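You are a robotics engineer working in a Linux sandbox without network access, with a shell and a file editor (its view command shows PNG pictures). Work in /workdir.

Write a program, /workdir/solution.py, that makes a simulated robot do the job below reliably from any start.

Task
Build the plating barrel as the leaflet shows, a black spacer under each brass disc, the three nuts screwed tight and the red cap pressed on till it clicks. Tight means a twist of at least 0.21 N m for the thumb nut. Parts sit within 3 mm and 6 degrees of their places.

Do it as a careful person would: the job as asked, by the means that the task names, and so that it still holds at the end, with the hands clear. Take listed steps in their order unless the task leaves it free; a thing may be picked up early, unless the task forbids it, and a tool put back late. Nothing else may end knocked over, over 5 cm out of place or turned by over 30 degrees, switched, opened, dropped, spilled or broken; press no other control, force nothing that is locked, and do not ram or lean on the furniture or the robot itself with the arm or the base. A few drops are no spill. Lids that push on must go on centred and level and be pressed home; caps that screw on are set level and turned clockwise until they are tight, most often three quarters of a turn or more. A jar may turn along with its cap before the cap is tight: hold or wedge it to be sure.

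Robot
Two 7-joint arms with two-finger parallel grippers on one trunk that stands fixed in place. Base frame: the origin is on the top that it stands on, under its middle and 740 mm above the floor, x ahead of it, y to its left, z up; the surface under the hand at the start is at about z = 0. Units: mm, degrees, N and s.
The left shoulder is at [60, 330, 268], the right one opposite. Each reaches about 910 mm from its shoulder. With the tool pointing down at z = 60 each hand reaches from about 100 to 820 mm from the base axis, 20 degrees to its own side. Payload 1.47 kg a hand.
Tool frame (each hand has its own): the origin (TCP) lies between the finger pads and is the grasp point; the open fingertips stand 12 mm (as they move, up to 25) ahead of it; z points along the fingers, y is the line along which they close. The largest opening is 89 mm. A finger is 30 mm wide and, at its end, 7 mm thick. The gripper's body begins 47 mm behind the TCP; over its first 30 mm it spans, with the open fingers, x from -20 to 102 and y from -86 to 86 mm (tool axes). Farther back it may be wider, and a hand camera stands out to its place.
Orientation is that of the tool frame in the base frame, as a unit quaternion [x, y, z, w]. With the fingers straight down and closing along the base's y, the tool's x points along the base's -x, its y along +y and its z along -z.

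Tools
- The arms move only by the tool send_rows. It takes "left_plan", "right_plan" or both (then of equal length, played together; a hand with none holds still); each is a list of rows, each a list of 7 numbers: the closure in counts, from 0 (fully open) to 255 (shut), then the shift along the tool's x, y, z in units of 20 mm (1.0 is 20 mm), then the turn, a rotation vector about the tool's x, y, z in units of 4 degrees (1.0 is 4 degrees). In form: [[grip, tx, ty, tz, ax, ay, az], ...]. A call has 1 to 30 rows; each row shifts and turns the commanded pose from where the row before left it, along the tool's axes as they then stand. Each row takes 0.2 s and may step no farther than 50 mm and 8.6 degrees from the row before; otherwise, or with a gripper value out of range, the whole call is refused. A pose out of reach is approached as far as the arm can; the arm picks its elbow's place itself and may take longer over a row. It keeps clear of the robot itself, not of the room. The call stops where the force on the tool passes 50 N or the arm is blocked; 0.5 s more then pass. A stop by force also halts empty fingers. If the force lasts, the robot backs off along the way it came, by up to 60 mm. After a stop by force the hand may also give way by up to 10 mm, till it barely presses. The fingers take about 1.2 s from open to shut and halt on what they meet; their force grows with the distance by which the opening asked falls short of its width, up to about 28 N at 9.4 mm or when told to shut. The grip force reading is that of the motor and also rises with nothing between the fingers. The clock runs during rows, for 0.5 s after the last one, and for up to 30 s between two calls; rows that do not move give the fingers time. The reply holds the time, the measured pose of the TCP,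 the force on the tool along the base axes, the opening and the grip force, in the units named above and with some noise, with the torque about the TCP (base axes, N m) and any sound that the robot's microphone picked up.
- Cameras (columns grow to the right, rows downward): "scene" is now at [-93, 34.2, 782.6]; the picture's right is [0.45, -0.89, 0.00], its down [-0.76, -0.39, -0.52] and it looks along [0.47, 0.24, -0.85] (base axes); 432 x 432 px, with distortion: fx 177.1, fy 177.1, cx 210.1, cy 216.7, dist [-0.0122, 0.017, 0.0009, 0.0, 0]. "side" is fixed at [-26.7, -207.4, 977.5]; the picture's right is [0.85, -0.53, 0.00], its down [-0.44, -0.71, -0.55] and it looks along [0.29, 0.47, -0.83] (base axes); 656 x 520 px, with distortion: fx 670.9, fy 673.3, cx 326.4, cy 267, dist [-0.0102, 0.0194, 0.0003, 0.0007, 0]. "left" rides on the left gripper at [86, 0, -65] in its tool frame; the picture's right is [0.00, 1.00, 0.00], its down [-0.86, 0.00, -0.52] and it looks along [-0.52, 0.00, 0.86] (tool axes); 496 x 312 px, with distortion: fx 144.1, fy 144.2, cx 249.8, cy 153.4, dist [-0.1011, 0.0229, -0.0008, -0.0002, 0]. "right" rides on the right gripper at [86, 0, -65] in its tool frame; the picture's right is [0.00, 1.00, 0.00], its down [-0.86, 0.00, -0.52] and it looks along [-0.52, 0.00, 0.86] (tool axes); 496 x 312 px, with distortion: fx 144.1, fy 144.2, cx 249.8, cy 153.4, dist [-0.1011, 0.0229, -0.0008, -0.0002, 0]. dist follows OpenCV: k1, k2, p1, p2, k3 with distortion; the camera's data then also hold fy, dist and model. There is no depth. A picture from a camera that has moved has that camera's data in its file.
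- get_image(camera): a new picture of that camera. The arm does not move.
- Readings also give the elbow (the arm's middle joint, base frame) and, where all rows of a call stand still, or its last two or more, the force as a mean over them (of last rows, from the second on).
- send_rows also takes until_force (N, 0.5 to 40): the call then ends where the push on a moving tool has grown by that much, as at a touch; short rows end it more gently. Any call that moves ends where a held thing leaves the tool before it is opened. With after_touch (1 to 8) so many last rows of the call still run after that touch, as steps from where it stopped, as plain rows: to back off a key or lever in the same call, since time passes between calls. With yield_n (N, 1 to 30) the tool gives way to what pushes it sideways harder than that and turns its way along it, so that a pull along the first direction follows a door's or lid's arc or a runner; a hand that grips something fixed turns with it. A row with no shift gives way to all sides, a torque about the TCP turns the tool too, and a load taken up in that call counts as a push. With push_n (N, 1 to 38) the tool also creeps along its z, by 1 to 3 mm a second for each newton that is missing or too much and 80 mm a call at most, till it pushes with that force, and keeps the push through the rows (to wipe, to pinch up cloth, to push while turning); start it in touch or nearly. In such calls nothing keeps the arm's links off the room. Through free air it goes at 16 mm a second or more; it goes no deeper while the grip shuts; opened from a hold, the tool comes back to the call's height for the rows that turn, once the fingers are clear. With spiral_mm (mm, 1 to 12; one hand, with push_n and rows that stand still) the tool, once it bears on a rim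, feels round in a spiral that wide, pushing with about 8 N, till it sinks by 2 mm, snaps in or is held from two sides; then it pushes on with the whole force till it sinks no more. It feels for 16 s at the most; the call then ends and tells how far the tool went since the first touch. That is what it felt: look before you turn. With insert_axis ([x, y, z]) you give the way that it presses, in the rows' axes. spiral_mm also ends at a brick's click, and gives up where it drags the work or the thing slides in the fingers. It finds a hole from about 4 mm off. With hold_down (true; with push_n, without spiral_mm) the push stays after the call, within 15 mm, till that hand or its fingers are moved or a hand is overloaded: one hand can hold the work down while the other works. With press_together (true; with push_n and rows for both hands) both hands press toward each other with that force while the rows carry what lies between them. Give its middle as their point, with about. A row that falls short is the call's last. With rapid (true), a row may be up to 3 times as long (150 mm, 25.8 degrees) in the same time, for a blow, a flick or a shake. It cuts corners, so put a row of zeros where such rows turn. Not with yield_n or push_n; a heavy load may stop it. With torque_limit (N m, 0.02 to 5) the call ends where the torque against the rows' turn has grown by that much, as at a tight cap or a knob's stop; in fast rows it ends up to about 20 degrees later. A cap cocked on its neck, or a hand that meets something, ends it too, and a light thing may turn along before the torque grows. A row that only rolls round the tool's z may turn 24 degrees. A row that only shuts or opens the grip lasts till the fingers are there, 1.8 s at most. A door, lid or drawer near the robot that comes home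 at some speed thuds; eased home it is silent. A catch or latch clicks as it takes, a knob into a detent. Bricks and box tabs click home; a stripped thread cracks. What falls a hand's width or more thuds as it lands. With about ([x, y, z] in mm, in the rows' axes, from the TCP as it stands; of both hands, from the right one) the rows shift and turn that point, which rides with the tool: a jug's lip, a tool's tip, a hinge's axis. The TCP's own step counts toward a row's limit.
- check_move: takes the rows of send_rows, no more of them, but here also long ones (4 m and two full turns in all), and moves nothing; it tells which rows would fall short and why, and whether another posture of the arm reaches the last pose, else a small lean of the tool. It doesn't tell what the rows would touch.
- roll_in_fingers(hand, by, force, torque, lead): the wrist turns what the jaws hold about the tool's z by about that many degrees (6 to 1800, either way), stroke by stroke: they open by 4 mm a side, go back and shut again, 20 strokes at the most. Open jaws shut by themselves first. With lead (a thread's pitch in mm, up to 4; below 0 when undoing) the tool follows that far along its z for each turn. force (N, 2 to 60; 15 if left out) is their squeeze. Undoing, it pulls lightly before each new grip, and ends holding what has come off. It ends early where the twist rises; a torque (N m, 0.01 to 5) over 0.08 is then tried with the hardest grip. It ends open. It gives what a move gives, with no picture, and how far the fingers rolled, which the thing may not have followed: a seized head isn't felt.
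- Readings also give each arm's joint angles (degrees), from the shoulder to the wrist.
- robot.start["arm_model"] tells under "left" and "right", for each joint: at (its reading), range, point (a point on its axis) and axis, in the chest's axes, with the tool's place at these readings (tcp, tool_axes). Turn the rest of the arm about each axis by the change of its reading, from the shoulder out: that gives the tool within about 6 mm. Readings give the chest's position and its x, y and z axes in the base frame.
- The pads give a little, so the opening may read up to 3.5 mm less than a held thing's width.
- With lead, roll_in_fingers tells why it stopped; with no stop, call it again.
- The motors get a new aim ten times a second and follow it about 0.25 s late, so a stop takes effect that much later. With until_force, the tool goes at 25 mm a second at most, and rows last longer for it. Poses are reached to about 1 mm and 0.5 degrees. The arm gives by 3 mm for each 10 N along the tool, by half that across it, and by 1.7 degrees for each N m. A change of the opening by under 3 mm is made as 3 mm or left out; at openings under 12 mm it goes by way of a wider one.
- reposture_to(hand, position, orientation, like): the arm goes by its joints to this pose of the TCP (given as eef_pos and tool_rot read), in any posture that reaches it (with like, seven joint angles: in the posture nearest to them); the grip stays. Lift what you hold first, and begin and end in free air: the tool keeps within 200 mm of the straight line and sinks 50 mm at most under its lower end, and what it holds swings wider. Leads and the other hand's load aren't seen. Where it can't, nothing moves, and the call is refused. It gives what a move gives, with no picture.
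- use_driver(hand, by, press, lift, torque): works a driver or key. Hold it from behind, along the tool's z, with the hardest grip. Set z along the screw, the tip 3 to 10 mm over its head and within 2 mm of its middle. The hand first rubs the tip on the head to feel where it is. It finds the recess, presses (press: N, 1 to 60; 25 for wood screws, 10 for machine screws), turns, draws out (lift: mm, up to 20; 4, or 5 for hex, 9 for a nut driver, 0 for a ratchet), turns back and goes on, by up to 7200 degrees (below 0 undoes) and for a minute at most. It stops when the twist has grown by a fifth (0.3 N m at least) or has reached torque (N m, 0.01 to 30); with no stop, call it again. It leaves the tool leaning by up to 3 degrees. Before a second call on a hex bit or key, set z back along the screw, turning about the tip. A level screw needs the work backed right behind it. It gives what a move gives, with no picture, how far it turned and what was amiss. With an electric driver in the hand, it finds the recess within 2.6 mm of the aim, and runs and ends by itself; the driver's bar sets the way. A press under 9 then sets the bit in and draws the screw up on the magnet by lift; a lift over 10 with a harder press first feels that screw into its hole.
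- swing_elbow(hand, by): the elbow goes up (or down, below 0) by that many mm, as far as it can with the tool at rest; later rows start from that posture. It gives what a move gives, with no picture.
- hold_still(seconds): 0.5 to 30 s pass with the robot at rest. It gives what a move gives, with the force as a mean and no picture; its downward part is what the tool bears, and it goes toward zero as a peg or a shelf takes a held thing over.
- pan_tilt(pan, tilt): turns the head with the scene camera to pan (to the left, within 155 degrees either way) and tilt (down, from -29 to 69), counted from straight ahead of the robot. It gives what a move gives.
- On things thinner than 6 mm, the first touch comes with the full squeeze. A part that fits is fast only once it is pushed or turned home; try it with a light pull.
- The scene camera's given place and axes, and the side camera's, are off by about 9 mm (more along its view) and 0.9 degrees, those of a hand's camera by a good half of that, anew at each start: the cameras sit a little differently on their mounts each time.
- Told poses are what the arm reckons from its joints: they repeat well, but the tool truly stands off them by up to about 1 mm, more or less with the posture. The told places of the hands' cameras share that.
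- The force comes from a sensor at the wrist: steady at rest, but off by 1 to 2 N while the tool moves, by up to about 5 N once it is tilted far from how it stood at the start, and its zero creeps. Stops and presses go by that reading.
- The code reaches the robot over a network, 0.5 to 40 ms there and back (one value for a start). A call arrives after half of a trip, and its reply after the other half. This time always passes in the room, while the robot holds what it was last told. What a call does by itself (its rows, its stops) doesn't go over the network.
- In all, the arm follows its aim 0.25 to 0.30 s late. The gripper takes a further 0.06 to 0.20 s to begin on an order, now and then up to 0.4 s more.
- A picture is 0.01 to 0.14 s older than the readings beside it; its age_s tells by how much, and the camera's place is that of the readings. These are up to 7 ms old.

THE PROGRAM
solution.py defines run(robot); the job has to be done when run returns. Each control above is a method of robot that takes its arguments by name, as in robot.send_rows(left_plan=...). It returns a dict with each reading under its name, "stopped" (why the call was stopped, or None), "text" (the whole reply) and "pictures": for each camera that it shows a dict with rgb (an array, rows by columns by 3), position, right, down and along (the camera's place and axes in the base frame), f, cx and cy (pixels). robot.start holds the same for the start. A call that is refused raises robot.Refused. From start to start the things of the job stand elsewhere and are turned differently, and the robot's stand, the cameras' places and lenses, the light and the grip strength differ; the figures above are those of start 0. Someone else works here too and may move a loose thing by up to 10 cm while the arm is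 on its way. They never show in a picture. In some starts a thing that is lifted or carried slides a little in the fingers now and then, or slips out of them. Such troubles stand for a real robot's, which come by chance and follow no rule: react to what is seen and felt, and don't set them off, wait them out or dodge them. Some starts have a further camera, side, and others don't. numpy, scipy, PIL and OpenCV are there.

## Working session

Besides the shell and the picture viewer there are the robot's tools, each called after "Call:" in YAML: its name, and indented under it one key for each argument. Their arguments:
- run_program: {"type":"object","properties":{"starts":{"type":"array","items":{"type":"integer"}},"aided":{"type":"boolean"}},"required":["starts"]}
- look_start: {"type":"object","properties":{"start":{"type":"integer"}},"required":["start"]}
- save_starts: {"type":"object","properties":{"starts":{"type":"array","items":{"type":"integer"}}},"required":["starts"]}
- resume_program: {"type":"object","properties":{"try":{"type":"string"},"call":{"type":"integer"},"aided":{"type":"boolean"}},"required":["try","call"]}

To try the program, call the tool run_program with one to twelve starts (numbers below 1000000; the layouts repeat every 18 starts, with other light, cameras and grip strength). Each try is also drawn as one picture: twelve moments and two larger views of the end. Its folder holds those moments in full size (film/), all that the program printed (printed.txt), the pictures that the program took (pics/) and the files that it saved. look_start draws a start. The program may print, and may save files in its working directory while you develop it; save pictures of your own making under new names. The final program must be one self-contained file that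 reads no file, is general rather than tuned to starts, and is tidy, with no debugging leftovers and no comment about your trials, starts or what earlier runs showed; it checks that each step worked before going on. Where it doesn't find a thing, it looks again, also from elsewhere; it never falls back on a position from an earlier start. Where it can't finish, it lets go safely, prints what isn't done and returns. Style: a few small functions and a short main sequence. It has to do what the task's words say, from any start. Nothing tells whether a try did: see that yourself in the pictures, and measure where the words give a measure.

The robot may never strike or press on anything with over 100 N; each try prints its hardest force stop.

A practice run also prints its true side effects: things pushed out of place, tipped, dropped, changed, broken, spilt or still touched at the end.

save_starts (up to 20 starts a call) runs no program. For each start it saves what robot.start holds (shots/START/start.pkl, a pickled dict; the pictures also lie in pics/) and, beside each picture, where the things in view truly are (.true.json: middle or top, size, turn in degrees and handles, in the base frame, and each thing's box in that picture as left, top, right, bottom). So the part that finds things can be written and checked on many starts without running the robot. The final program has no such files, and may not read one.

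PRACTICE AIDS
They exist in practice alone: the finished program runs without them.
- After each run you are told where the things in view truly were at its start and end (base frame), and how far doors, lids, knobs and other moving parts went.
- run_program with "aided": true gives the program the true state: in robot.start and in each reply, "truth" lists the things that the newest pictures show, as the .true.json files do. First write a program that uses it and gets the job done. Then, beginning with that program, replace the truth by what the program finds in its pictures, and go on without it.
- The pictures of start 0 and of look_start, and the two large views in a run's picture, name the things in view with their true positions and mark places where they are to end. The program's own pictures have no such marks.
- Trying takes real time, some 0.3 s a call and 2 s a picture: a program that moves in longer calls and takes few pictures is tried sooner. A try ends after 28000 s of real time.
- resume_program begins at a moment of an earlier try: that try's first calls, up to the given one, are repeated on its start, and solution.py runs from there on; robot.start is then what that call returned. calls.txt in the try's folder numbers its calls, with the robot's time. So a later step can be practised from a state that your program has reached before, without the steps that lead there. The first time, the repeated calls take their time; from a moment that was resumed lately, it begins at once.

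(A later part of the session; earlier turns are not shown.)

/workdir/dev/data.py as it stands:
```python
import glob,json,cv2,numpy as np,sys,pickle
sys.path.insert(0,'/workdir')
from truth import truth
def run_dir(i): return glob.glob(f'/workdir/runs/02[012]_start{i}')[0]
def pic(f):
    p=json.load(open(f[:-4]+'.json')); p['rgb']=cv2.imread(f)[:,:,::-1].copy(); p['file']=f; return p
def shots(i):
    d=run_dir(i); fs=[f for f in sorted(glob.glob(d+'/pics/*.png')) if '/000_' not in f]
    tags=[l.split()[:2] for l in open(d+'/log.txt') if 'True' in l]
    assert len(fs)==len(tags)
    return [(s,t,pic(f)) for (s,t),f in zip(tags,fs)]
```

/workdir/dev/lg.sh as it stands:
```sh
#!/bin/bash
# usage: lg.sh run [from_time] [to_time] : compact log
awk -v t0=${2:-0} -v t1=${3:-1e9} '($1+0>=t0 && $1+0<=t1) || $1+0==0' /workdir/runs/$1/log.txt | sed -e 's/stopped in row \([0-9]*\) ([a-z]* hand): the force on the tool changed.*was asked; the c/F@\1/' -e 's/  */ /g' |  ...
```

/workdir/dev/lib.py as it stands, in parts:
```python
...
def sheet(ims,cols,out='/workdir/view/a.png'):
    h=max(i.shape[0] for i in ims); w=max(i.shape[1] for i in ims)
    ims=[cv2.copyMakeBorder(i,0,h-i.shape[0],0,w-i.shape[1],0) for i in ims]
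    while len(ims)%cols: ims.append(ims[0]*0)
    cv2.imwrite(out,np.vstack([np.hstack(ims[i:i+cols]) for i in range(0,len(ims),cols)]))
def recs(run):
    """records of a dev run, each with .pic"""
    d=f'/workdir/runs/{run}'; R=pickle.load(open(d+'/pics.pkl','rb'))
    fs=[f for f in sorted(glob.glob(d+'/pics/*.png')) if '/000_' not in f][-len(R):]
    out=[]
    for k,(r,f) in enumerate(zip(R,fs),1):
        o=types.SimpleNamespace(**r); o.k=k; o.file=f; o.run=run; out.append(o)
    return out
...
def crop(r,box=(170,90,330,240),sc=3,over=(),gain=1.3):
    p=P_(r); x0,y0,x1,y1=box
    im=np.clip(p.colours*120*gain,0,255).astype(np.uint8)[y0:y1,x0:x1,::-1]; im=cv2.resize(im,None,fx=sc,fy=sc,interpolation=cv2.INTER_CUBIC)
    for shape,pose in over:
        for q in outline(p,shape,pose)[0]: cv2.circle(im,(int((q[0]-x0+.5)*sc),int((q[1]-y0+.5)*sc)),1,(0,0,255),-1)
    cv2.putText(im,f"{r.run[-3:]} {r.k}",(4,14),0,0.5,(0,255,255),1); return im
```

```bash
cd /workdir; dev/lg.sh 040_start22 60 1e9 150 | grep -v -E "^ *0.0" | uniq | awk '!/FORCE/ || ++n%6==1' | head -70
```

```text
 64.1 #47 survey wheel[290 39 0 89] tray[ 310 -216 0 270] rack[256 218 0 96] plate[272 399 0 4] leaflet[486 -52 0 6] leaflet[ 438 -668 0 0] rod[ 372 -
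 64.1 #47 STEP 1 fit_rod
 96.6 #50 hover rod l [ 372 -132 9] h=-60 lean=0 cost=0.6
 98.0 #52 locate rod pic21 moved [ 1.4 -5.7 0. ] score 0.40 support 0.68 
 105.0 #57 held rod 10.0
 107.5 #59 hover rod l [290 39 16] h=-45 lean=0 cost=0.1
 108.3 #61 locate wheel pic22 moved [-0.3 -0.2 0.1] score 0.54 support 0.63 
 108.3 #61 scan pic22 shift 8.0 score 0.07
 108.3 #61 offset rod [ 7.3 0. 129.2]
 110.5 #64 locate wheel pic23 moved [-0. 0.3 0.1] score 0.45 support 0.47 
 110.5 #64 scan pic23 shift -0.0 score 0.10
 110.5 #64 offset rod [ 7.3 0. 129.2]
 112.7 #66 ! l [286.3 43. 176.7] F [ 0. 0.4 -0.9] T [-0.05, 0.01, 0.0] op 9.5 FORCE
 112.7 #66 touches [ 7.3 0. 129.2]
 114.9 #68 touches [ 7.3 0. 129.2]
 117.0 #70 touches [ 7.3 0. 129.2]
 119.2 #72 touches [ 7.3 0. 129.2]
 121.3 #74 touches [ 7.3 0. 129.2]
 123.4 #76 touches [ 7.3 0. 129.2]
 125.6 #78 ! l [284.4 44.1 176.2] F [-0.4 0.2 0.5] T [-0.05, 0.02, 0.0] op 9.5 FORCE
 125.6 #78 touches [ 7.3 0. 129.2]
 127.7 #80 touches [ 7.3 0. 129.2]
 129.8 #82 touches [ 7.3 0. 129.2]
 131.9 #84 touches [ 7.3 0. 129.2]
 134.1 #86 touches [ 7.3 0. 129.2]
 136.2 #88 touches [ 7.3 0. 129.2]
 138.3 #90 ! l [284.6 44.5 175.9] F [0.3 0.5 0.3] T [-0.11, -0.07, -0.01] op 9.5 FORCE
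 138.3 #90 touches [ 7.3 0. 129.2]
 139.3 #91 TROUBLE the rod will not go in ['persist', 'persist', 'fit_rod', 'enter']
 142.4 #94 hover rod l [ 373 -137 9] h=-60 lean=0 cost=0.5
 145.5 #96 touches [ 7.3 0. 129.2]
 147.9 #98 touches [ 7.3 0. 129.2]
 150.2 #100 touches [ 7.3 0. 129.2]
 153.4 #102 touches [ 7.3 0. 129.2]
 155.7 #104 touches [ 7.3 0. 129.2]
 157.7 #106 ! l [ 370.2 -130.9 166.8] F [-0.2 0.1 0.6] T [-0.08, -0.06, 0.0] op 9.5 FORCE
 157.7 #106 touches [ 7.3 0. 129.2]
 159.8 #108 touches [ 7.3 0. 129.2]
 162.0 #110 touches [ 7.3 0. 129.2]
 164.1 #112 touches [ 7.3 0. 129.2]
 166.3 #114 touches [ 7.3 0. 129.2]
 168.4 #116 touches [ 7.3 0. 129.2]
 170.7 #118 ! l [ 369.4 -131.5 166.3] F [-0.2 -0.2 0.9] T [-0.08, -0.03, -0.01] op 9.5 FORCE
 170.7 #118 touches [ 7.3 0. 129.2]
 172.9 #120 touches [ 7.3 0. 129.2]
 173.7 #121 TROUBLE the rod will not go in ['persist', 'persist', 'set_aside', 'enter']
 176.6 #124 hover rod l [ 373 -137 9] h=-15 lean=0 cost=1.1
 179.8 #126 touches [ 7.3 0. 129.2]
 182.0 #128 touches [ 7.3 0. 129.2]
 184.2 #130 touches [ 7.3 0. 129.2]
 186.5 #132 touches [ 7.3 0. 129.2]
 188.7 #134 ! l [ 366.9 -135.6 164.1] F [0.2 0.5 0.6] T [-0.09, -0.07, -0.01] op 10.0 FORCE
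 188.7 #134 touches [ 7.3 0. 129.2]
 191.0 #136 touches [ 7.3 0. 129.2]
 193.3 #138 touches [ 7.3 0. 129.2]
 195.5 #140 touches [ 7.3 0. 129.2]
 197.8 #142 touches [ 7.3 0. 129.2]
 200.0 #144 touches [ 7.3 0. 129.2]
 202.2 #146 ! l [ 365.8 -136.1 161.5] F [ 0.2 0.1 -0.8] T [-0.02, 0.01, 0.0] op 10.0 FORCE
 202.2 #146 touches [ 7.3 0. 129.2]
 204.4 #148 touches [ 7.3 0. 129.2]
 206.7 #150 touches [ 7.3 0. 129.2]
 207.4 #151 TROUBLE the rod will not go in ['persist', 'persist', 'set_aside', 'enter']
 211.3 #154 hover rod l [ 373 -137 9] h=-105 lean=0 cost=1.3
 217.3 #157 touches [ 9.1 -0. 124.3]
 220.8 #160 touches [ 9.1 -0. 124.3]
 224.5 #163 touches [ 9.1 -0. 124.3]
 228.1 #166 ! l [ 374.3 -129.1 140.4] F [-0.2 -0.2 1. ] T [-0.07, -0.05, -0.01] op 9.5 FORCE
 228.1 #166 touches [ 9.9 -0. 122.4]
 232.6 #169 touches [ 9.9 -0. 122.4]
```

```bash
cd /workdir; awk '$1>=96 && $1<=118' runs/040_start22/moves.txt | sed 's/  */ /g' | cut -c1-150; dev/lg.sh 040_start22 232 1e9 150 | grep -v -E "^ *0.0|touches" | uniq | awk '!/FORCE/ || ++n%6==1' | head -60; sed -n 40,60p dev/lib.py
```

```text
 96.6 #49 repo l [ 371.8 -132. 289.9] F [-0.1 0.6 0. ] T [-0.09, 0.0, 0.0] op 24.0 0.0 
 98.0 #51 send l [ 372.7 -132.1 193.5] F [0.1 0.1 0.3] T [-0.02, 0.02, -0.01] op 24.0 0.0 
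 99.2 #53 send l [ 373.1 -137.4 167.6] F [0.1 0.5 0.1] T [-0.08, 0.03, 0.01] op 24.0 0.0 
 101.0 #54 send l [ 373.4 -137.5 138.2] F [0.1 0.4 0.2] T [-0.06, 0.02, 0.0] op 24.0 0.3 {'until_force': 6} 
 102.3 #55 send l [ 373.3 -137.6 138.2] F [-0.1 0.2 0.2] T [-0.06, 0.02, 0.0] op 10.0 28.2 
 103.7 #56 send l [ 373.2 -137.4 168.2] F [ 0. 0.4 -1. ] T [-0.05, 0.0, 0.0] op 9.5 28.3 
 105.0 #57 send l [ 374. -137.6 290.7] F [ 0.2 0.2 -1.1] T [-0.04, 0.04, -0.01] op 9.5 28.2 
 107.5 #58 repo l [290.6 38.8 290. ] F [ 0.1 0.6 -1. ] T [-0.08, 0.0, -0.01] op 9.5 27.8 
 108.3 #60 send l [290.7 38.3 290.2] F [ 0.2 0.8 -1. ] T [-0.11, 0.03, 0.0] op 9.5 28.1 
 109.4 #62 send l [284.9 44.9 279.3] F [ 0.2 0.5 -0.7] T [-0.08, 0.03, 0.0] op 9.5 27.7 
 110.5 #63 send l [284.8 45.9 189.3] F [ 0.3 0.4 -0.8] T [-0.07, 0.05, -0.01] op 9.5 27.8 
 111.6 #65 send l [286.6 42.7 176.6] F [-0.1 -0.1 8.4] T [-0.09, 0.01, 0.0] op 9.5 28.0 
 112.7 #66 send l [286.3 43. 176.7] F [ 0. 0.4 -0.9] T [-0.05, 0.01, 0.0] op 9.5 28.1 {'until_force': 4} FORCE
 113.5 #67 send l [286.1 43.5 181.9] F [ 0. 0.2 -1.2] T [-0.03, 0.01, -0.01] op 9.5 28.0 
 114.9 #68 send l [285.7 42.6 176.3] F [0.1 0.3 0.4] T [-0.05, 0.0, 0.0] op 9.5 28.0 {'until_force': 4} FORCE
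 115.7 #69 send l [285.3 44. 181. ] F [ 0. 0.2 -1.2] T [-0.03, 0.0, 0.0] op 9.5 27.8 
 117.0 #70 send l [285.3 44.2 176.5] F [0.3 0.1 0.5] T [-0.06, -0.05, 0.0] op 9.5 27.8 {'until_force': 4} FORCE
 117.8 #71 send l [285. 44.5 181.2] F [ 0. 0.2 -0.7] T [-0.02, 0.0, -0.01] op 9.5 28.2 
 232.6 #169 ! l [ 377.5 -128.2 139.8] F [-0.2 0.1 0.9] T [-0.08, 0.0, 0.0] op 9.5 FORCE
 257.3 #187 ! l [ 375.3 -125. 134.1] F [0. 0.2 0.2] T [-0.05, 0.02, 0.0] op 10.0 FORCE
 272.8 #201 hover rod l [ 373 -137 9] h=-105 lean=0 cost=2.0
 274.2 #203 locate rod pic24 moved [ 10.4 -12.2 0. ] score 0.15 support 0.21 
 281.1 #208 TROUBLE the rod is not where it should be ['fetch', 'g', 'pick', '__init__']
 341.6 #240 hover lying rod r [ 378 -102 18] h=88 lean=-35 cost=3.6
 348.2 #247 hover lying rod r [ 378 -102 18] h=88 lean=0 cost=0.9
 356.5 #253 hover lying rod r [ 378 -102 18] h=-92 lean=20 cost=3.3
 358.5 #255 JUDGE lying rod [ 378 -102 18 268] pics[38, 39, 40] -> lying rod [379. -97.8 18. 267.6] 0.37 true None
 365.5 #259 hover lying rod r [379 -97 18] h=88 lean=20 cost=7.3
 376.4 #265 held lying rod 9.5
 382.6 #267 hover lying rod r [460 264 0] h=-90 lean=20 cost=6.4
 391.3 #274 TROUBLE the right arm does not get down far enough ['set_aside', 'seat', 'lower', 'lower']
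 395.0 #277 hover lying rod r [460 264 0] h=-90 lean=20 cost=11.4
 403.6 #284 TROUBLE the right arm does not get down far enough ['set_aside', 'seat', 'lower', 'lower']
 407.3 #287 hover lying rod r [440 284 0] h=-90 lean=20 cost=6.5
 415.9 #294 TROUBLE the right arm does not get down far enough ['set_aside', 'seat', 'lower', 'lower']
 421.1 #297 hover lying rod r [440 284 0] h=-90 lean=20 cost=11.5
 429.7 #304 TROUBLE the right arm does not get down far enough ['set_aside', 'seat', 'lower', 'lower']
 432.6 #305 refused reposture_to it found no way there; nothing moved
 434.6 #308 hover lying rod r [460 244 0] h=-90 lean=20 cost=6.0
 443.2 #315 TROUBLE the right arm does not get down far enough ['set_aside', 'seat', 'lower', 'lower']
 452.8 #321 end cpu 60.672059049
def crop(r,box=(170,90,330,240),sc=3,over=(),gain=1.3):
    p=P_(r); x0,y0,x1,y1=box
    im=np.clip(p.colours*120*gain,0,255).astype(np.uint8)[y0:y1,x0:x1,::-1]; im=cv2.resize(im,None,fx=sc,fy=sc,interpolation=cv2.INTER_CUBIC)
    for shape,pose in over:
        for q in outline(p,shape,pose)[0]: cv2.circle(im,(int((q[0]-x0+.5)*sc),int((q[1]-y0+.5)*sc)),1,(0,0,255),-1)
    cv2.putText(im,f"{r.run[-3:]} {r.k}",(4,14),0,0.5,(0,255,255),1); return im
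```

```bash
cd /workdir/dev; cat > t49.py <<'EOF'
from lib import *
R=recs('040_start22'); R2=recs('040_start21')
ims=[crop(R[k-1],(150,60,350,260),3) for k in (21,22,23)]+[crop(R2[k-1],(150,60,350,260),3) for k in (21,22,23)]
sheet(ims,3)
EOF
python3 t49.py
```

```text
(no output)
```

View /workdir/view/a.png

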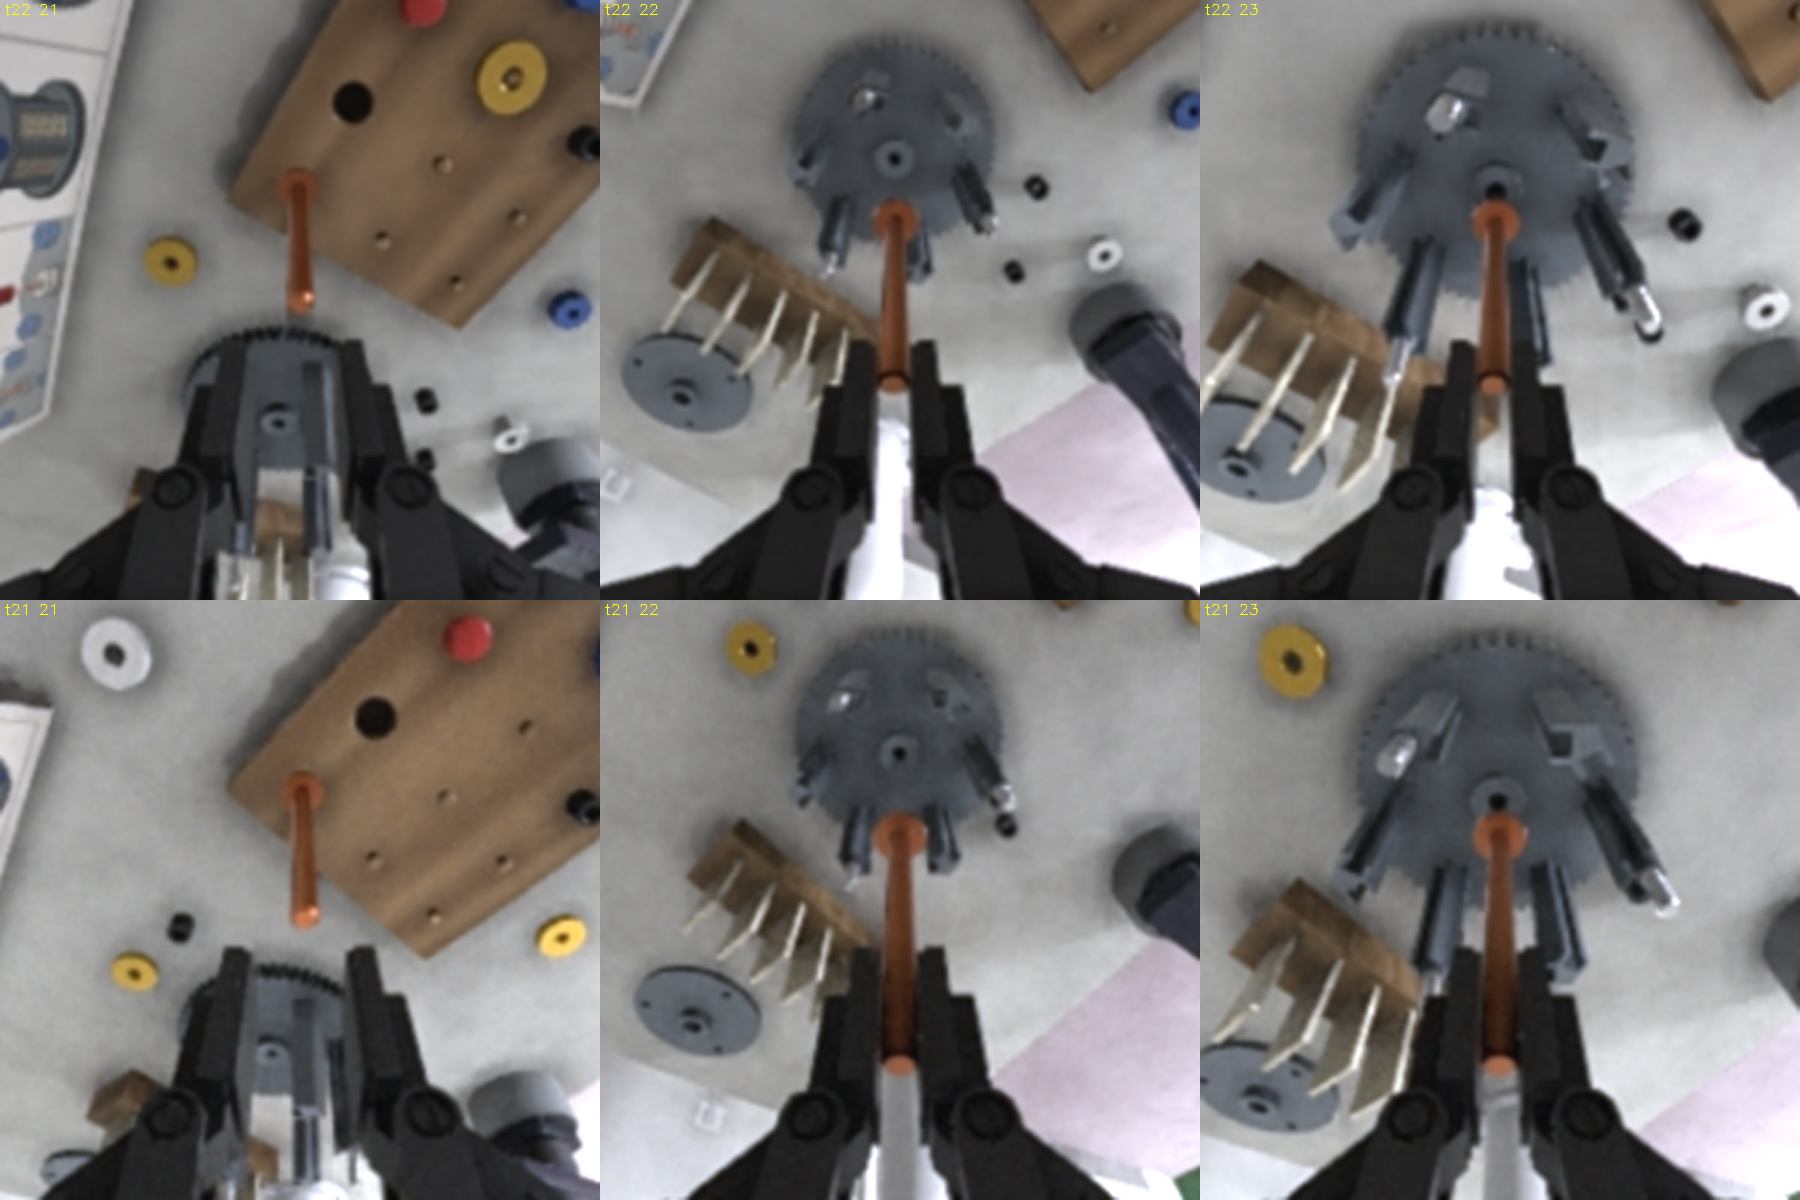

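```bash
cd /workdir; for r in 25 26 36; do echo == $r; t=$(grep -m1 -E "TROUBLE|LEFT" runs/040_start$r/log.txt | awk '{print $1-14}'); dev/lg.sh 040_start$r $t 1e9 160 | grep -v -E "^ *0.0|touches|offset" | awk '{k=$3 $4 $5} k!=p || /hover|TROUBLE/ {print} {p=k}' | head -48; done
```

```text
== 25
 165.6 #101 hover disc l [412 -16 0] h=-45 lean=0 cost=0.1
 167.6 #103 locate disc pic28 moved [ 1.4 -1.1 0. ] score 0.66 support 0.65 
 174.8 #108 TROUBLE the disc is not where it should be ['fetch', 'g', 'pick', '__init__']
 219.9 #140 hover disc r [346 20 0] h=90 lean=-35 cost=3.2
 227.4 #147 hover disc r [346 20 0] h=45 lean=0 cost=0.1
 233.2 #153 hover disc r [346 20 0] h=45 lean=20 cost=1.4
 235.2 #155 JUDGE disc [346 20 0 0] pics[42, 43, 44] -> disc [346.6 17.7 0. 0. ] 0.58 true None
 242.4 #159 hover disc r [346 17 0] h=45 lean=0 cost=0.2
 244.4 #161 locate disc pic45 moved [-0.7 -1. 0. ] score 0.61 support 0.57 
 252.1 #166 held disc 36.0
 254.0 #168 hover disc r [193 47 78] h=75 lean=0 cost=0.1
 255.2 #170 locate wheel pic46 moved [-0.5 -0.8 -0.2] score 0.45 support 0.49 
 255.2 #170 scan pic46 shift 0.2 score 0.10
 269.2 #179 shows disc pic47 0.51+0.77 dz 0.5 true None
 269.2 #179 STEP 4 thread spacer 54
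 275.8 #183 hover spacer r [ 424 -154 0] h=0 lean=0 cost=0.5
 278.5 #185 locate spacer pic48 moved [-0.2 -1.5 0. ] score 0.65 support 0.58 
 286.1 #190 held spacer 17.6
 287.8 #192 hover spacer r [192 47 78] h=74 lean=0 cost=0.1
 288.9 #194 locate wheel pic49 moved [-0. 0.1 -0.2] score 0.50 support 0.49 
 288.9 #194 scan pic49 shift -2.2 score 0.40
 293.5 #197 ! r [193.7 50. 171.6] F [ 0.2 -0.2 -0.2] T [0.02, 0.04, 0.0] op 17.6 FORCE
 296.6 #200 ! r [193.3 49.9 171.8] F [ 0.4 -0.3 -0.6] T [0.02, 0.07, 0.0] op 17.6 FORCE
 307.8 #209 shows spacer pic50 0.60+0.83 dz 3.0 true None
 307.8 #209 STEP 5 thread disc 70
 314.0 #213 hover disc r [ 460 -306 0] h=45 lean=0 cost=0.8
 316.8 #215 locate disc pic51 moved [ 0.5 -3.7 0. ] score 0.67 support 0.57 
 324.2 #220 ! r [ 460.6 -310.3 249.5] F [ 0.4 0. -0.7] T [0.0, 0.07, 0.0] op 0.0 LEFT
 324.2 #220 TROUBLE the disc is not where it should be ['g', 'pick', 'check', '__init__']
 369.7 #252 hover disc r [ 458 -304 0] h=45 lean=-35 cost=3.3
 378.5 #259 hover disc r [ 458 -304 0] h=-75 lean=0 cost=1.3
 385.5 #265 hover disc r [ 458 -304 0] h=30 lean=20 cost=1.7
 387.5 #267 JUDGE disc [ 458 -304 0 0] pics[65, 66, 67] -> disc [ 457.6 -304.7 0. 0. ] 0.65 true None
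 392.6 #271 hover disc r [ 476 -244 0] h=75 lean=0 cost=1.1
 394.5 #273 locate disc pic68 moved [-0.7 -2.3 0. ] score 0.60 support 0.54 
 402.3 #278 ! r [ 474.3 -246.8 290.5] F [0.3 0.1 0.2] T [-0.02, 0.04, -0.01] op 0.0 thud LEFT
 402.3 #278 TROUBLE the disc is not where it should be ['g', 'pick', 'check', '__init__']
 449.6 #309 hover disc r [ 372 -112 18] h=0 lean=-35 cost=3.2
 456.8 #316 hover disc r [ 372 -112 18] h=30 lean=0 cost=0.1
 462.4 #322 hover disc r [ 372 -112 18] h=30 lean=20 cost=1.4
 464.3 #324 JUDGE disc [ 372 -112 18 0] pics[82, 83, 84] -> disc [ 380.2 -104.2 18. 0. ] 0.03 true None
 469.6 #326 end cpu 62.345356328
== 26
 286.8 #194 shows spacer pic39 0.75+0.84 dz 1.7 true None
 286.8 #194 STEP 7 thread disc 94
 292.8 #198 hover disc l [144 158 0] h=-150 lean=0 cost=5.2
 295.2 #200 locate disc pic40 moved [-0.9 0.1 0. ] score 0.54 support 0.65 
 296.1 #201 ! l [143. 157.9 80.3] F [ 0. 0.1 -0.5] T [-0.02, 0.0, 0.0] op 50.8 left hand out of reach, approached as far as the arm can: row 1 (row 1: the arm w
 300.7 #207 TROUBLE the left arm does not get down far enough ['fetch', 'g', 'pick', 'lower']
 307.3 #211 hover disc l [143 158 0] h=-60 lean=0 cost=5.1
 309.7 #213 locate disc pic41 moved [-1.8 0.6 0. ] score 0.64 support 0.73 
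 310.6 #214 ! l [141.3 158. 81.5] F [ 0.1 -0.1 -0.5] T [0.02, 0.02, 0.0] op 50.8 left hand out of reach, approached as far as the arm can: row 1 (row 1: the arm
 311.3 #215 ! l [141.4 158. 81.4] F [ 0. -0.1 -0.4] T [0.01, 0.01, 0.0] op 50.8 left hand out of reach, approached as far as the arm can: row 1 (row 1: the arm 
 315.2 #220 TROUBLE the left arm does not get down far enough ['fetch', 'g', 'pick', 'lower']
 321.5 #224 hover disc l [141 158 0] h=45 lean=0 cost=5.5
 324.3 #226 locate disc pic42 moved [-0.2 -1.3 0. ] score 0.63 support 0.70 
 332.4 #231 held disc 35.9
 336.0 #233 hover disc l [279 144 94] h=-39 lean=0 cost=0.0
 337.2 #235 locate wheel pic43 moved [ 0.4 -0.1 0.1] score 0.49 support 0.45 
 337.2 #235 scan pic43 shift -0.4 score 0.11
 349.1 #244 shows disc pic44 0.56+0.58 dz 0.1 true None
 349.1 #244 STEP 8 fit_panel 30
 354.2 #248 hover panel l [265 290 8] h=-84 lean=0 cost=4.3
 355.8 #250 locate rack pic45 moved [-0.4 2.3 -2. ] score 0.36 support 0.53 
 355.8 #250 scan pic45 shift 0.2 score 0.15
 363.1 #255 held panel 4.8
 366.1 #257 hover panel l [274 196 16] h=6 lean=0 cost=0.6
 367.1 #259 locate wheel pic46 moved [-0.7 -0.3 -0.2] score 0.52 support 0.53 
 367.1 #259 scan pic46 shift 1.4 score 0.22
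 378.4 #264 ! l [273.5 195.9 116.7] F [-0.5 0. 0.1] T [-0.01, -0.02, 0.0] op 4.8 FORCE
 381.7 #268 shows panel pic47 0.83+0.88 dz -3.1 true None
 381.7 #268 STEP 9 fit_panel 90
 386.9 #272 hover panel l [230 292 7] h=-86 lean=0 cost=2.8
 388.5 #274 locate rack pic48 moved [ 0.1 -0.4 0.2] score 0.37 support 0.56 
 388.5 #274 scan pic48 shift 1.6 score 0.13
 396.1 #279 held panel 4.8
 398.0 #281 hover panel l [231 165 16] h=-114 lean=0 cost=1.2
 399.0 #283 locate wheel pic49 moved [0.6 0.1 0.3] score 0.50 support 0.51 
 399.0 #283 scan pic49 shift 0.8 score 0.41
 413.8 #292 shows panel pic50 0.70+0.44 dz -0.6 true None
 413.8 #292 STEP 10 fit_panel 150
 417.6 #296 hover panel l [298 296 8] h=-86 lean=0 cost=3.8
 419.2 #298 locate rack pic51 moved [-0.8 0.9 0.2] score 0.46 support 0.60 
 419.2 #298 scan pic51 shift 0.6 score 0.16
 426.3 #303 ! l [296.7 297.6 270.3] F [ 0.2 -0.3 -0.6] T [0.04, 0.03, 0.0] op 0.0 LEFT
 426.3 #303 TROUBLE the panel is not where it should be ['g', 'pick', 'check', '__init__']
 461.5 #331 TROUBLE neither hand can get there ['close_views', 'approach', 'g', 'hover']
 461.5 #331 TROUBLE neither hand can get there ['close_views', 'approach', 'g', 'hover']
 461.5 #331 TROUBLE neither hand can get there ['close_views', 'approach', 'g', 'hover']
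 499.8 #337 JUDGE lying panel [378 236 0 4] pics[65, 66, 67] -> lying panel [378.2 232.5 0. 5.6] 0.53 true None
 499.8 #337 TROUBLE neither hand can get there ['pick', 'approach', 'g', 'hover']
== 36
 382.6 #263 hover panel l [196 415 8] h=103 lean=20 cost=4.3
 384.2 #265 locate rack pic47 moved [ 0.2 -0.5 -0. ] score 0.40 support 0.50 
 384.2 #265 scan pic47 shift 0.6 score 0.12
 391.4 #270 held panel 4.8
 394.2 #271 ! l [247.7 245.3 290. ] F [0.5 0.9 0.2] T [-0.15, 0.06, 0.02] op 0.0 LEFT
 397.7 #273 hover panel l [247 241 15] h=88 lean=20 cost=2.8
 397.7 #273 TROUBLE the panel is not where it should be ['fit_panel', 'fetch', 'check', '__init__']
 436.4 #300 TROUBLE neither hand can get there ['close_views', 'approach', 'g', 'hover']
 436.4 #300 TROUBLE neither hand can get there ['close_views', 'approach', 'g', 'hover']
 469.0 #303 hover lying panel r [248 136 0] h=172 lean=20 cost=7.4
 471.0 #305 JUDGE lying panel [248 136 0 172] pics[61] -> lying panel [249.4 134.4 0. 356.6] 0.66 true None
 471.0 #305 TROUBLE neither hand can get there ['pick', 'approach', 'g', 'hover']
 516.8 #335 TROUBLE neither hand can get there ['close_views', 'approach', 'g', 'hover']
 516.8 #335 TROUBLE neither hand can get there ['close_views', 'approach', 'g', 'hover']
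 557.9 #341 hover lying panel l [248 136 0] h=172 lean=20 cost=12.4
 560.0 #343 JUDGE lying panel [248 136 0 172] pics[75] -> lying panel [250.3 133.7 0. 174.8] 0.62 true None
 567.6 #347 hover lying panel l [250 133 0] h=-5 lean=-60 cost=11.5
 581.7 #354 held lying panel 48.0
 581.7 #354 refused reposture_to it found no way there; nothing moved
 581.7 #354 TROUBLE neither hand can get there ['recover', 'set_aside', 'g', 'hover']
 581.7 #354 refused reposture_to it found no way there; nothing moved
 581.7 #354 TROUBLE neither hand can get there ['persist', 'set_aside', 'g', 'hover']
 581.7 #354 refused reposture_to it found no way there; nothing moved
 581.7 #354 TROUBLE neither hand can get there ['persist', 'set_aside', 'g', 'hover']
 581.7 #354 TROUBLE neither hand can get there ['persist', 'set_aside', 'g', 'hover']
 581.7 #354 TROUBLE neither hand can get there ['persist', 'set_aside', 'g', 'hover']
 581.7 #354 TROUBLE neither hand can get there ['persist', 'set_aside', 'g', 'hover']
 581.7 #354 TROUBLE neither hand can get there ['let_go', 'set_aside', 'g', 'hover']
 594.5 #356 ! l [198.9 138.5 25.7] F [ 1.2 -1.6 0.3] T [0.09, -0.05, 0.21] op 48.0 FORCE
 603.4 #360 end cpu 115.644265659
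```

```bash
cd /workdir; cat runs/034_start4/printed.txt runs/034_start8/printed.txt | cut -c1-90; for r in 24 33 34; do echo == $r; dev/lg.sh 040_start$r 1 1e9 160 | grep -E "TROUBLE|LEFT|JUDGE|FOUND|shows plate"; done; cd dev; cat > t49.py <<'EOF'
from lib import *
ims=[]
for run,ks in (('040_start26',(65,66,67)),('040_start36',(61,75)),('040_start25',(69,70,71,73))):
    R=recs(run); ims+=[crop(R[k-1],(0,0,496,250),1.3) for k in ks]
sheet(ims,3)
EOF
python3 t49.py
```

```text
cap from 18 fell 258 lean 0 none
bush from 0 fell 247 lean 20 -> moved 190 z 0 tilt 180
nut from 0 fell 99 lean 20 none
nut from 18 fell 105 lean 20 none
nut from 18 fell 256 lean 0 none
spacer from 0 fell 210 lean 0 -> moved 84 z 0 tilt 0
spacer from 18 fell 184 lean 0 -> moved 0 z 18 tilt 0
spacer from 0 fell 133 lean 20 -> moved 25 z -3 tilt 90
disc from 0 fell 149 lean 0 -> moved 3 z 0 tilt 0
disc the disc is not where it should be
plate from 0 fell 120 lean 0 -> moved 5 z 0 tilt 0
panel from 8 fell 189 lean 0 -> moved 2 z 8 tilt 0
panel from 8 fell 186 lean 20 -> moved 36 z 8 tilt 3
panel from 8 fell 190 lean 0 -> moved 32 z 8 tilt 3
rod from 9 fell 150 lean 0 -> moved 65 z 4 tilt 94
cap from 18 fell 258 lean 0 none
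bush from 6 fell 247 lean 20 -> moved 0 z 6 tilt 0
nut from 0 fell 227 lean 0 none
nut from 0 fell 245 lean 0 none
nut from 18 fell 199 lean 20 none
spacer from 0 fell 86 lean 0 -> moved 92 z 0 tilt 0
spacer from 0 fell 106 lean 0 -> moved 47 z -2 tilt 90
spacer from 0 fell 158 lean 0 -> moved 89 z 0 tilt 180
disc from 18 fell 239 lean 0 -> moved 2 z 18 tilt 0
disc from 18 fell 179 lean 0 -> moved 2 z 18 tilt 0
plate from 0 fell 241 lean 0 -> moved 4 z 0 tilt 0
panel the panel is not where it should be
panel from 8 fell 190 lean 0 -> moved 33 z 8 tilt 0
panel from 8 fell 181 lean 0 -> moved 68 z 8 tilt 0
rod from 9 fell 161 lean 0 -> moved 74 z -12 tilt 102
== 24
 566.1 #413 shows plate pic65 0.31+0.39 dz 3.0 true None
 576.0 #420 FOUND wheel [241.5 27.5 0. 88. ] true None
 588.4 #431 shows plate pic69 0.06+0.13 dz -0.3 true None
 588.4 #431 shows plate pic70 0.06+0.13 dz -0.7 true None
 588.4 #431 shows plate pic71 0.03+0.11 dz 5.0 true None
 588.4 #431 shows plate pic72 0.04+0.08 dz -2.0 true None
 588.4 #431 shows plate pic73 0.04+0.12 dz 0.4 true None
 588.4 #431 TROUBLE the plate is not where it should be ['persist', 'fit_plate', 'confirm', '__init__']
 625.4 #458 FOUND plate [ 220. -597.5 0. 376. ] true None
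 631.2 #462 TROUBLE the wheel is not where it should be ['fit_plate', 'locate', 'locate', '__init__']
== 33
 107.2 #57 ! l [367.3 41.7 289.5] F [-0.9 0.1 -0.3] T [-0.01, -0.14, 0.0] op 0.0 LEFT
 107.2 #57 TROUBLE the rod is not where it should be ['g', 'pick', 'check', '__init__']
 195.5 #104 JUDGE lying rod [328 142 0 156] pics[35, 36, 37] -> lying rod [324.9 140.3 0. 155.4] 0.38 true None
 243.7 #142 JUDGE lying rod [440 642 0 180] pics[38, 39, 40] -> lying rod [440.8 642.4 0. 180.4] 0.40 true None
 300.0 #187 JUDGE rod [366 41 9 435] pics[41, 42, 43] -> rod [366.4 43. 9. 435. ] 0.39 true None
 761.2 #555 shows plate pic88 0.34+0.35 dz 0.8 true None
 770.3 #562 FOUND wheel [219. 293. 0. 76.] true None
 783.7 #573 shows plate pic92 0.04+0.20 dz 2.4 true None
 783.7 #573 shows plate pic93 0.02+0.14 dz 0.1 true None
 783.7 #573 shows plate pic94 0.07+0.22 dz -2.9 true None
 783.7 #573 shows plate pic95 0.05+0.17 dz 0.1 true None
 783.7 #573 shows plate pic96 0.01+0.14 dz 2.5 true None
 783.7 #573 TROUBLE the plate is not where it should be ['persist', 'fit_plate', 'confirm', '__init__']
 819.4 #600 FOUND plate [ 252. -445.5 0. 352. ] true None
 831.6 #606 TROUBLE the wheel is not where it should be ['fit_plate', 'locate', 'locate', '__init__']
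== 34
 581.5 #416 TROUBLE the panel will not go in ['persist', 'persist', 'fit_panel', 'enter']
 719.1 #536 TROUBLE the panel will not go in ['persist', 'persist', 'fit_panel', 'enter']
 806.9 #607 TROUBLE the plate will not go home ['persist', 'persist', 'fit_plate', 'seat']
 856.3 #647 shows plate pic73 0.38+0.51 dz 1.1 true None
```

View /workdir/view/a.png

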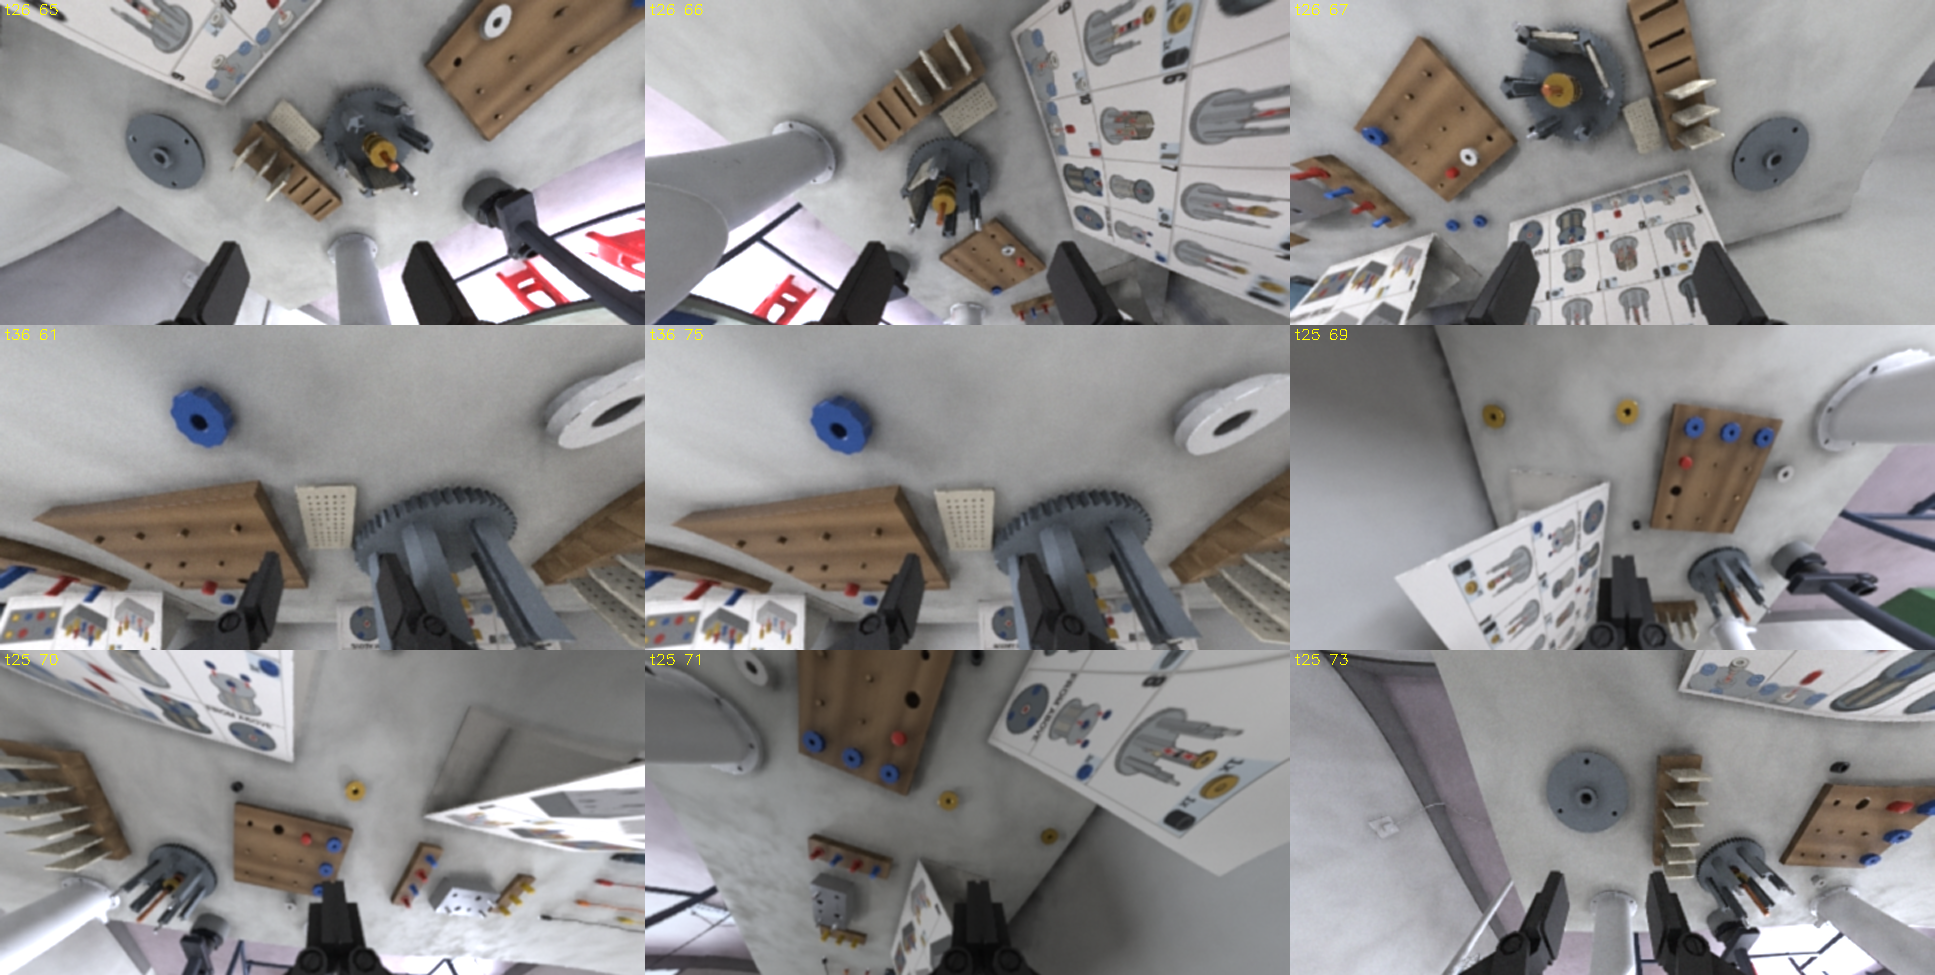

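```bash
cd /workdir; dev/lg.sh 040_start34 511 857 130 | grep -v -E "^ *0.0" | awk '{k=$3 $4 $5} /touches/ {t=$0; if (t2==$4 $5 $6 $7) next; t2=$4 $5 $6 $7} /FORCE/ && ++n%3!=1 {next} {print}' | head -90; awk '$1>=382 && $1<=392' runs/040_start22/moves.txt | sed 's/  */ /g' | cut -c1-190
```

```text
 511.0 #359 shows panel pic56 0.85+0.88 dz 0.1 true None
 511.0 #359 STEP 12 fit_panel 270
 522.7 #365 hover panel l [178 220 8] h=-92 lean=0 cost=8.1
 524.2 #367 locate rack pic57 moved [ 2. 5.5 -2. ] score 0.62 support 0.68 
 524.2 #367 scan pic57 shift 0.8 score 0.28
 531.4 #372 held panel 4.7
 533.5 #374 hover panel l [343 39 16] h=-90 lean=0 cost=0.7
 534.5 #376 locate wheel pic58 moved [ 0.4 3.2 -1.7] score 0.50 support 0.55 
 534.5 #376 scan pic58 shift 1.4 score 0.50
 534.5 #376 offset panel [ 0.9 0. 100.6]
 539.6 #379 ! l [344.5 41.9 200.3] F [ 0. 0.2 -1.7] T [-0.04, 0.02, 0.14] op 5.1 FORCE
 539.6 #379 touches [ 3.9 0. 92.8]
 546.1 #385 touches [ 3.2 0. 94.5]
 549.6 #388 ! l [344.4 44.7 201.7] F [0.2 0.1 0.5] T [-0.08, 0.02, 0.07] op 5.1 FORCE
 559.6 #397 ! l [345.5 47.1 205.9] F [-0.4 -1.6 0.5] T [-0.22, -0.03, 0.02] op 4.7 FORCE
 559.6 #397 touches [ 1.7 0. 98.5]
 567.1 #403 touches [ 3.5 0. 93.8]
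 570.3 #406 ! l [346.3 42.6 201.8] F [-0.7 0.3 0.3] T [0.02, 0.1, 0.08] op 5.1 FORCE
 580.4 #415 ! l [346.6 44.3 200.1] F [-1.3 -0.5 -1.7] T [-0.14, 0.11, 0.16] op 5.1 FORCE
 581.5 #416 TROUBLE the panel will not go in ['persist', 'persist', 'fit_panel', 'enter']
 584.1 #419 hover panel l [315 218 8] h=-94 lean=0 cost=1.2
 587.7 #421 touches [ 0.4 -0. 101.9]
 593.8 #427 ! l [316.5 220.5 132. ] F [-0.1 0.3 1. ] T [-0.02, 0.0, 0.01] op 4.7 FORCE
 603.0 #436 ! l [316.2 216.3 132.1] F [0.2 0.2 0.6] T [-0.02, 0.04, 0.01] op 4.7 FORCE
 612.3 #445 ! l [317.9 220.8 132.1] F [0.3 0.4 0.7] T [-0.05, 0.01, 0.01] op 4.7 FORCE
 629.9 #462 hover panel l [315 218 8] h=-94 lean=0 cost=3.4
 631.4 #464 locate rack pic59 moved [-1.9 2.4 -0.4] score 0.63 support 0.70 
 631.4 #464 scan pic59 shift 0.4 score 0.33
 642.5 #469 held panel 4.7
 644.5 #471 hover panel l [344 41 16] h=88 lean=0 cost=2.2
 645.4 #473 locate wheel pic60 moved [-1.1 0.3 0.2] score 0.58 support 0.60 
 645.4 #473 scan pic60 shift -1.2 score 0.31
 645.4 #473 offset panel [ -1.3 0. 100.9]
 659.1 #482 shows panel pic61 0.97+0.88 dz -1.5 true None
 659.1 #482 STEP 13 fit_panel 330
 665.1 #486 hover panel l [144 232 8] h=-94 lean=20 cost=3.3
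 666.7 #488 locate rack pic62 moved [ 0.1 -4. 0.5] score 0.65 support 0.81 
 666.7 #488 scan pic62 shift 0.4 score 0.14
 673.8 #493 held panel 4.7
 675.7 #495 hover panel l [318 87 16] h=-32 lean=20 cost=1.5
 676.6 #497 locate wheel pic63 moved [-0.6 -1.8 -0.2] score 0.51 support 0.59 
 676.6 #497 scan pic63 shift 1.0 score 0.36
 676.6 #497 offset panel [37.5 -0. 98.7]
 681.7 #500 ! l [316.8 86.7 207. ] F [-0.3 0.6 0.4] T [0.0, 0.08, 0.09] op 5.1 FORCE
 681.7 #500 touches [38.5 -0. 92.6]
 684.9 #503 touches [38.9 -0. 90.7]
 691.5 #509 ! l [313.4 87.7 207.3] F [0.4 0.5 0.3] T [-0.08, 0.03, 0.11] op 5.1 FORCE
 697.8 #515 touches [38.6 -0. 92.5]
 700.9 #518 ! l [313.6 88.4 207.9] F [ 2.3 -0.2 0.6] T [-0.12, -0.28, 0.06] op 5.1 FORCE
 703.7 #521 touches [38.2 -0. 94.5]
 706.6 #524 touches [37.8 -0. 96.9]
 709.5 #527 ! l [318.9 87.7 212.1] F [0.4 0.6 0.4] T [-0.06, 0.05, 0.04] op 5.1 FORCE
 713.3 #530 touches [38.4 -0. 93.4]
 715.2 #532 touches [37.7 -0. 97.2]
 718.4 #535 ! l [318. 88.7 211.8] F [0.5 0.6 0.3] T [-0.01, 0.12, 0.04] op 4.7 FORCE
 719.1 #536 TROUBLE the panel will not go in ['persist', 'persist', 'fit_panel', 'enter']
 722.8 #539 hover panel l [314 216 8] h=86 lean=20 cost=2.9
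 727.6 #542 touches [ 37.2 0. 100.1]
 742.9 #553 hover panel l [314 216 8] h=-94 lean=0 cost=1.4
 744.4 #555 locate rack pic64 moved [ 0.6 3.7 -0.3] score 0.70 support 0.84 
 744.4 #555 scan pic64 shift 0.2 score 0.35
 751.6 #560 held panel 4.7
 754.0 #562 hover panel l [318 85 16] h=-32 lean=0 cost=0.2
 754.9 #564 locate wheel pic65 moved [-0.3 3. 0.9] score 0.56 support 0.63 
 754.9 #564 scan pic65 shift 1.0 score 0.46
 754.9 #564 offset panel [ 0.8 0. 101.2]
 768.9 #573 shows panel pic66 0.99+0.81 dz -1.7 true None
 768.9 #573 STEP 14 fit_plate
 770.9 #576 hover plate l [290 44 107] h=-31 lean=0 cost=0.3
 772.0 #578 locate wheel pic67 moved [ 1.3 1.1 -0.8] score 0.49 support 0.52 
 777.2 #582 hover plate l [381 396 0] h=8 lean=0 cost=0.4
 779.3 #584 locate plate pic68 moved [-1.4 -1.8 1.2] score 0.54 support 0.64 
 786.6 #589 held plate 37.4
 788.5 #591 hover plate l [291 45 107] h=-32 lean=0 cost=0.3
 789.7 #593 scan pic69 shift 0.4 score 0.08
 789.7 #593 offset plate [-0.4 -0. 37. ]
 793.8 #596 ! l [291.8 45.1 165.8] F [-0.8 0.4 -2.7] T [-0.1, 0.04, -0.03] op 37.4 FORCE
 793.8 #596 touches [ 0.1 -0. 34.8]
 800.5 #602 touches [ 0.8 -0. 31.9]
 806.9 #607 ! l [290.4 44.6 143.5] F [ 0.1 0.6 -2.2] T [-0.11, 0.01, 0.01] op 37.4 FORCE
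 806.9 #607 TROUBLE the plate will not go home ['persist', 'persist', 'fit_plate', 'seat']
 810.2 #610 hover plate l [440 352 0] h=0 lean=0 cost=0.1
 822.8 #618 hover plate l [291 45 107] h=-152 lean=0 cost=1.7
 824.2 #620 locate wheel pic70 moved [-0.6 -1.5 -0.4] score 0.46 support 0.54 
 829.1 #624 hover plate l [440 352 0] h=0 lean=0 cost=1.7
 831.0 #626 locate plate pic71 moved [-0.7 1. -0.6] score 0.60 support 0.65 
 838.9 #631 held plate 37.4
 841.5 #633 hover plate l [291 44 107] h=-153 lean=0 cost=1.7
 842.7 #635 scan pic72 shift -0.0 score 0.12
 842.7 #635 offset plate [ 0.5 0. 36. ]
 382.6 #266 repo r [459.9 264.3 289.2] F [-0.1 -0.4 -1.6] T [0.1, -0.02, 0.0] op 9.5 27.6 
 385.7 #268 send r [461.3 265.6 60.1] F [ 0.1 -0.3 -0.9] T [0.06, 0.0, 0.0] op 9.5 27.7 
 387.5 #269 send r [459.8 264.3 37. ] F [-0.5 -1.2 3.5] T [-0.04, 0.03, 0.0] op 9.5 27.5 {'until_force': 8} 
 388.2 #270 send r [460.4 264.9 36.9] F [-0.9 -2.2 6.9] T [-0.09, 0.04, 0.0] op 9.5 28.0 {'until_force': 8} 
 389.0 #271 send r [460.7 265.4 36.9] F [-1.6 -2.9 10.9] T [-0.12, 0.03, -0.01] op 9.5 27.7 {'until_force': 8} 
 389.8 #272 send r [460.7 265.4 36.9] F [-1.7 -1.5 13.6] T [-0.11, 0.04, -0.01] op 9.5 28.1 {'until_force': 8} 
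 390.5 #273 send r [460.6 265.3 36.9] F [-1.4 -1. 16.2] T [-0.12, 0.03, 0.01] op 9.5 27.2 {'until_force': 8} 
 391.3 #274 send r [460.6 265.3 36.9] F [-1.7 -1.2 20.2] T [-0.12, 0.04, 0.0] op 9.5 27.9 {'until_force': 8} 
```

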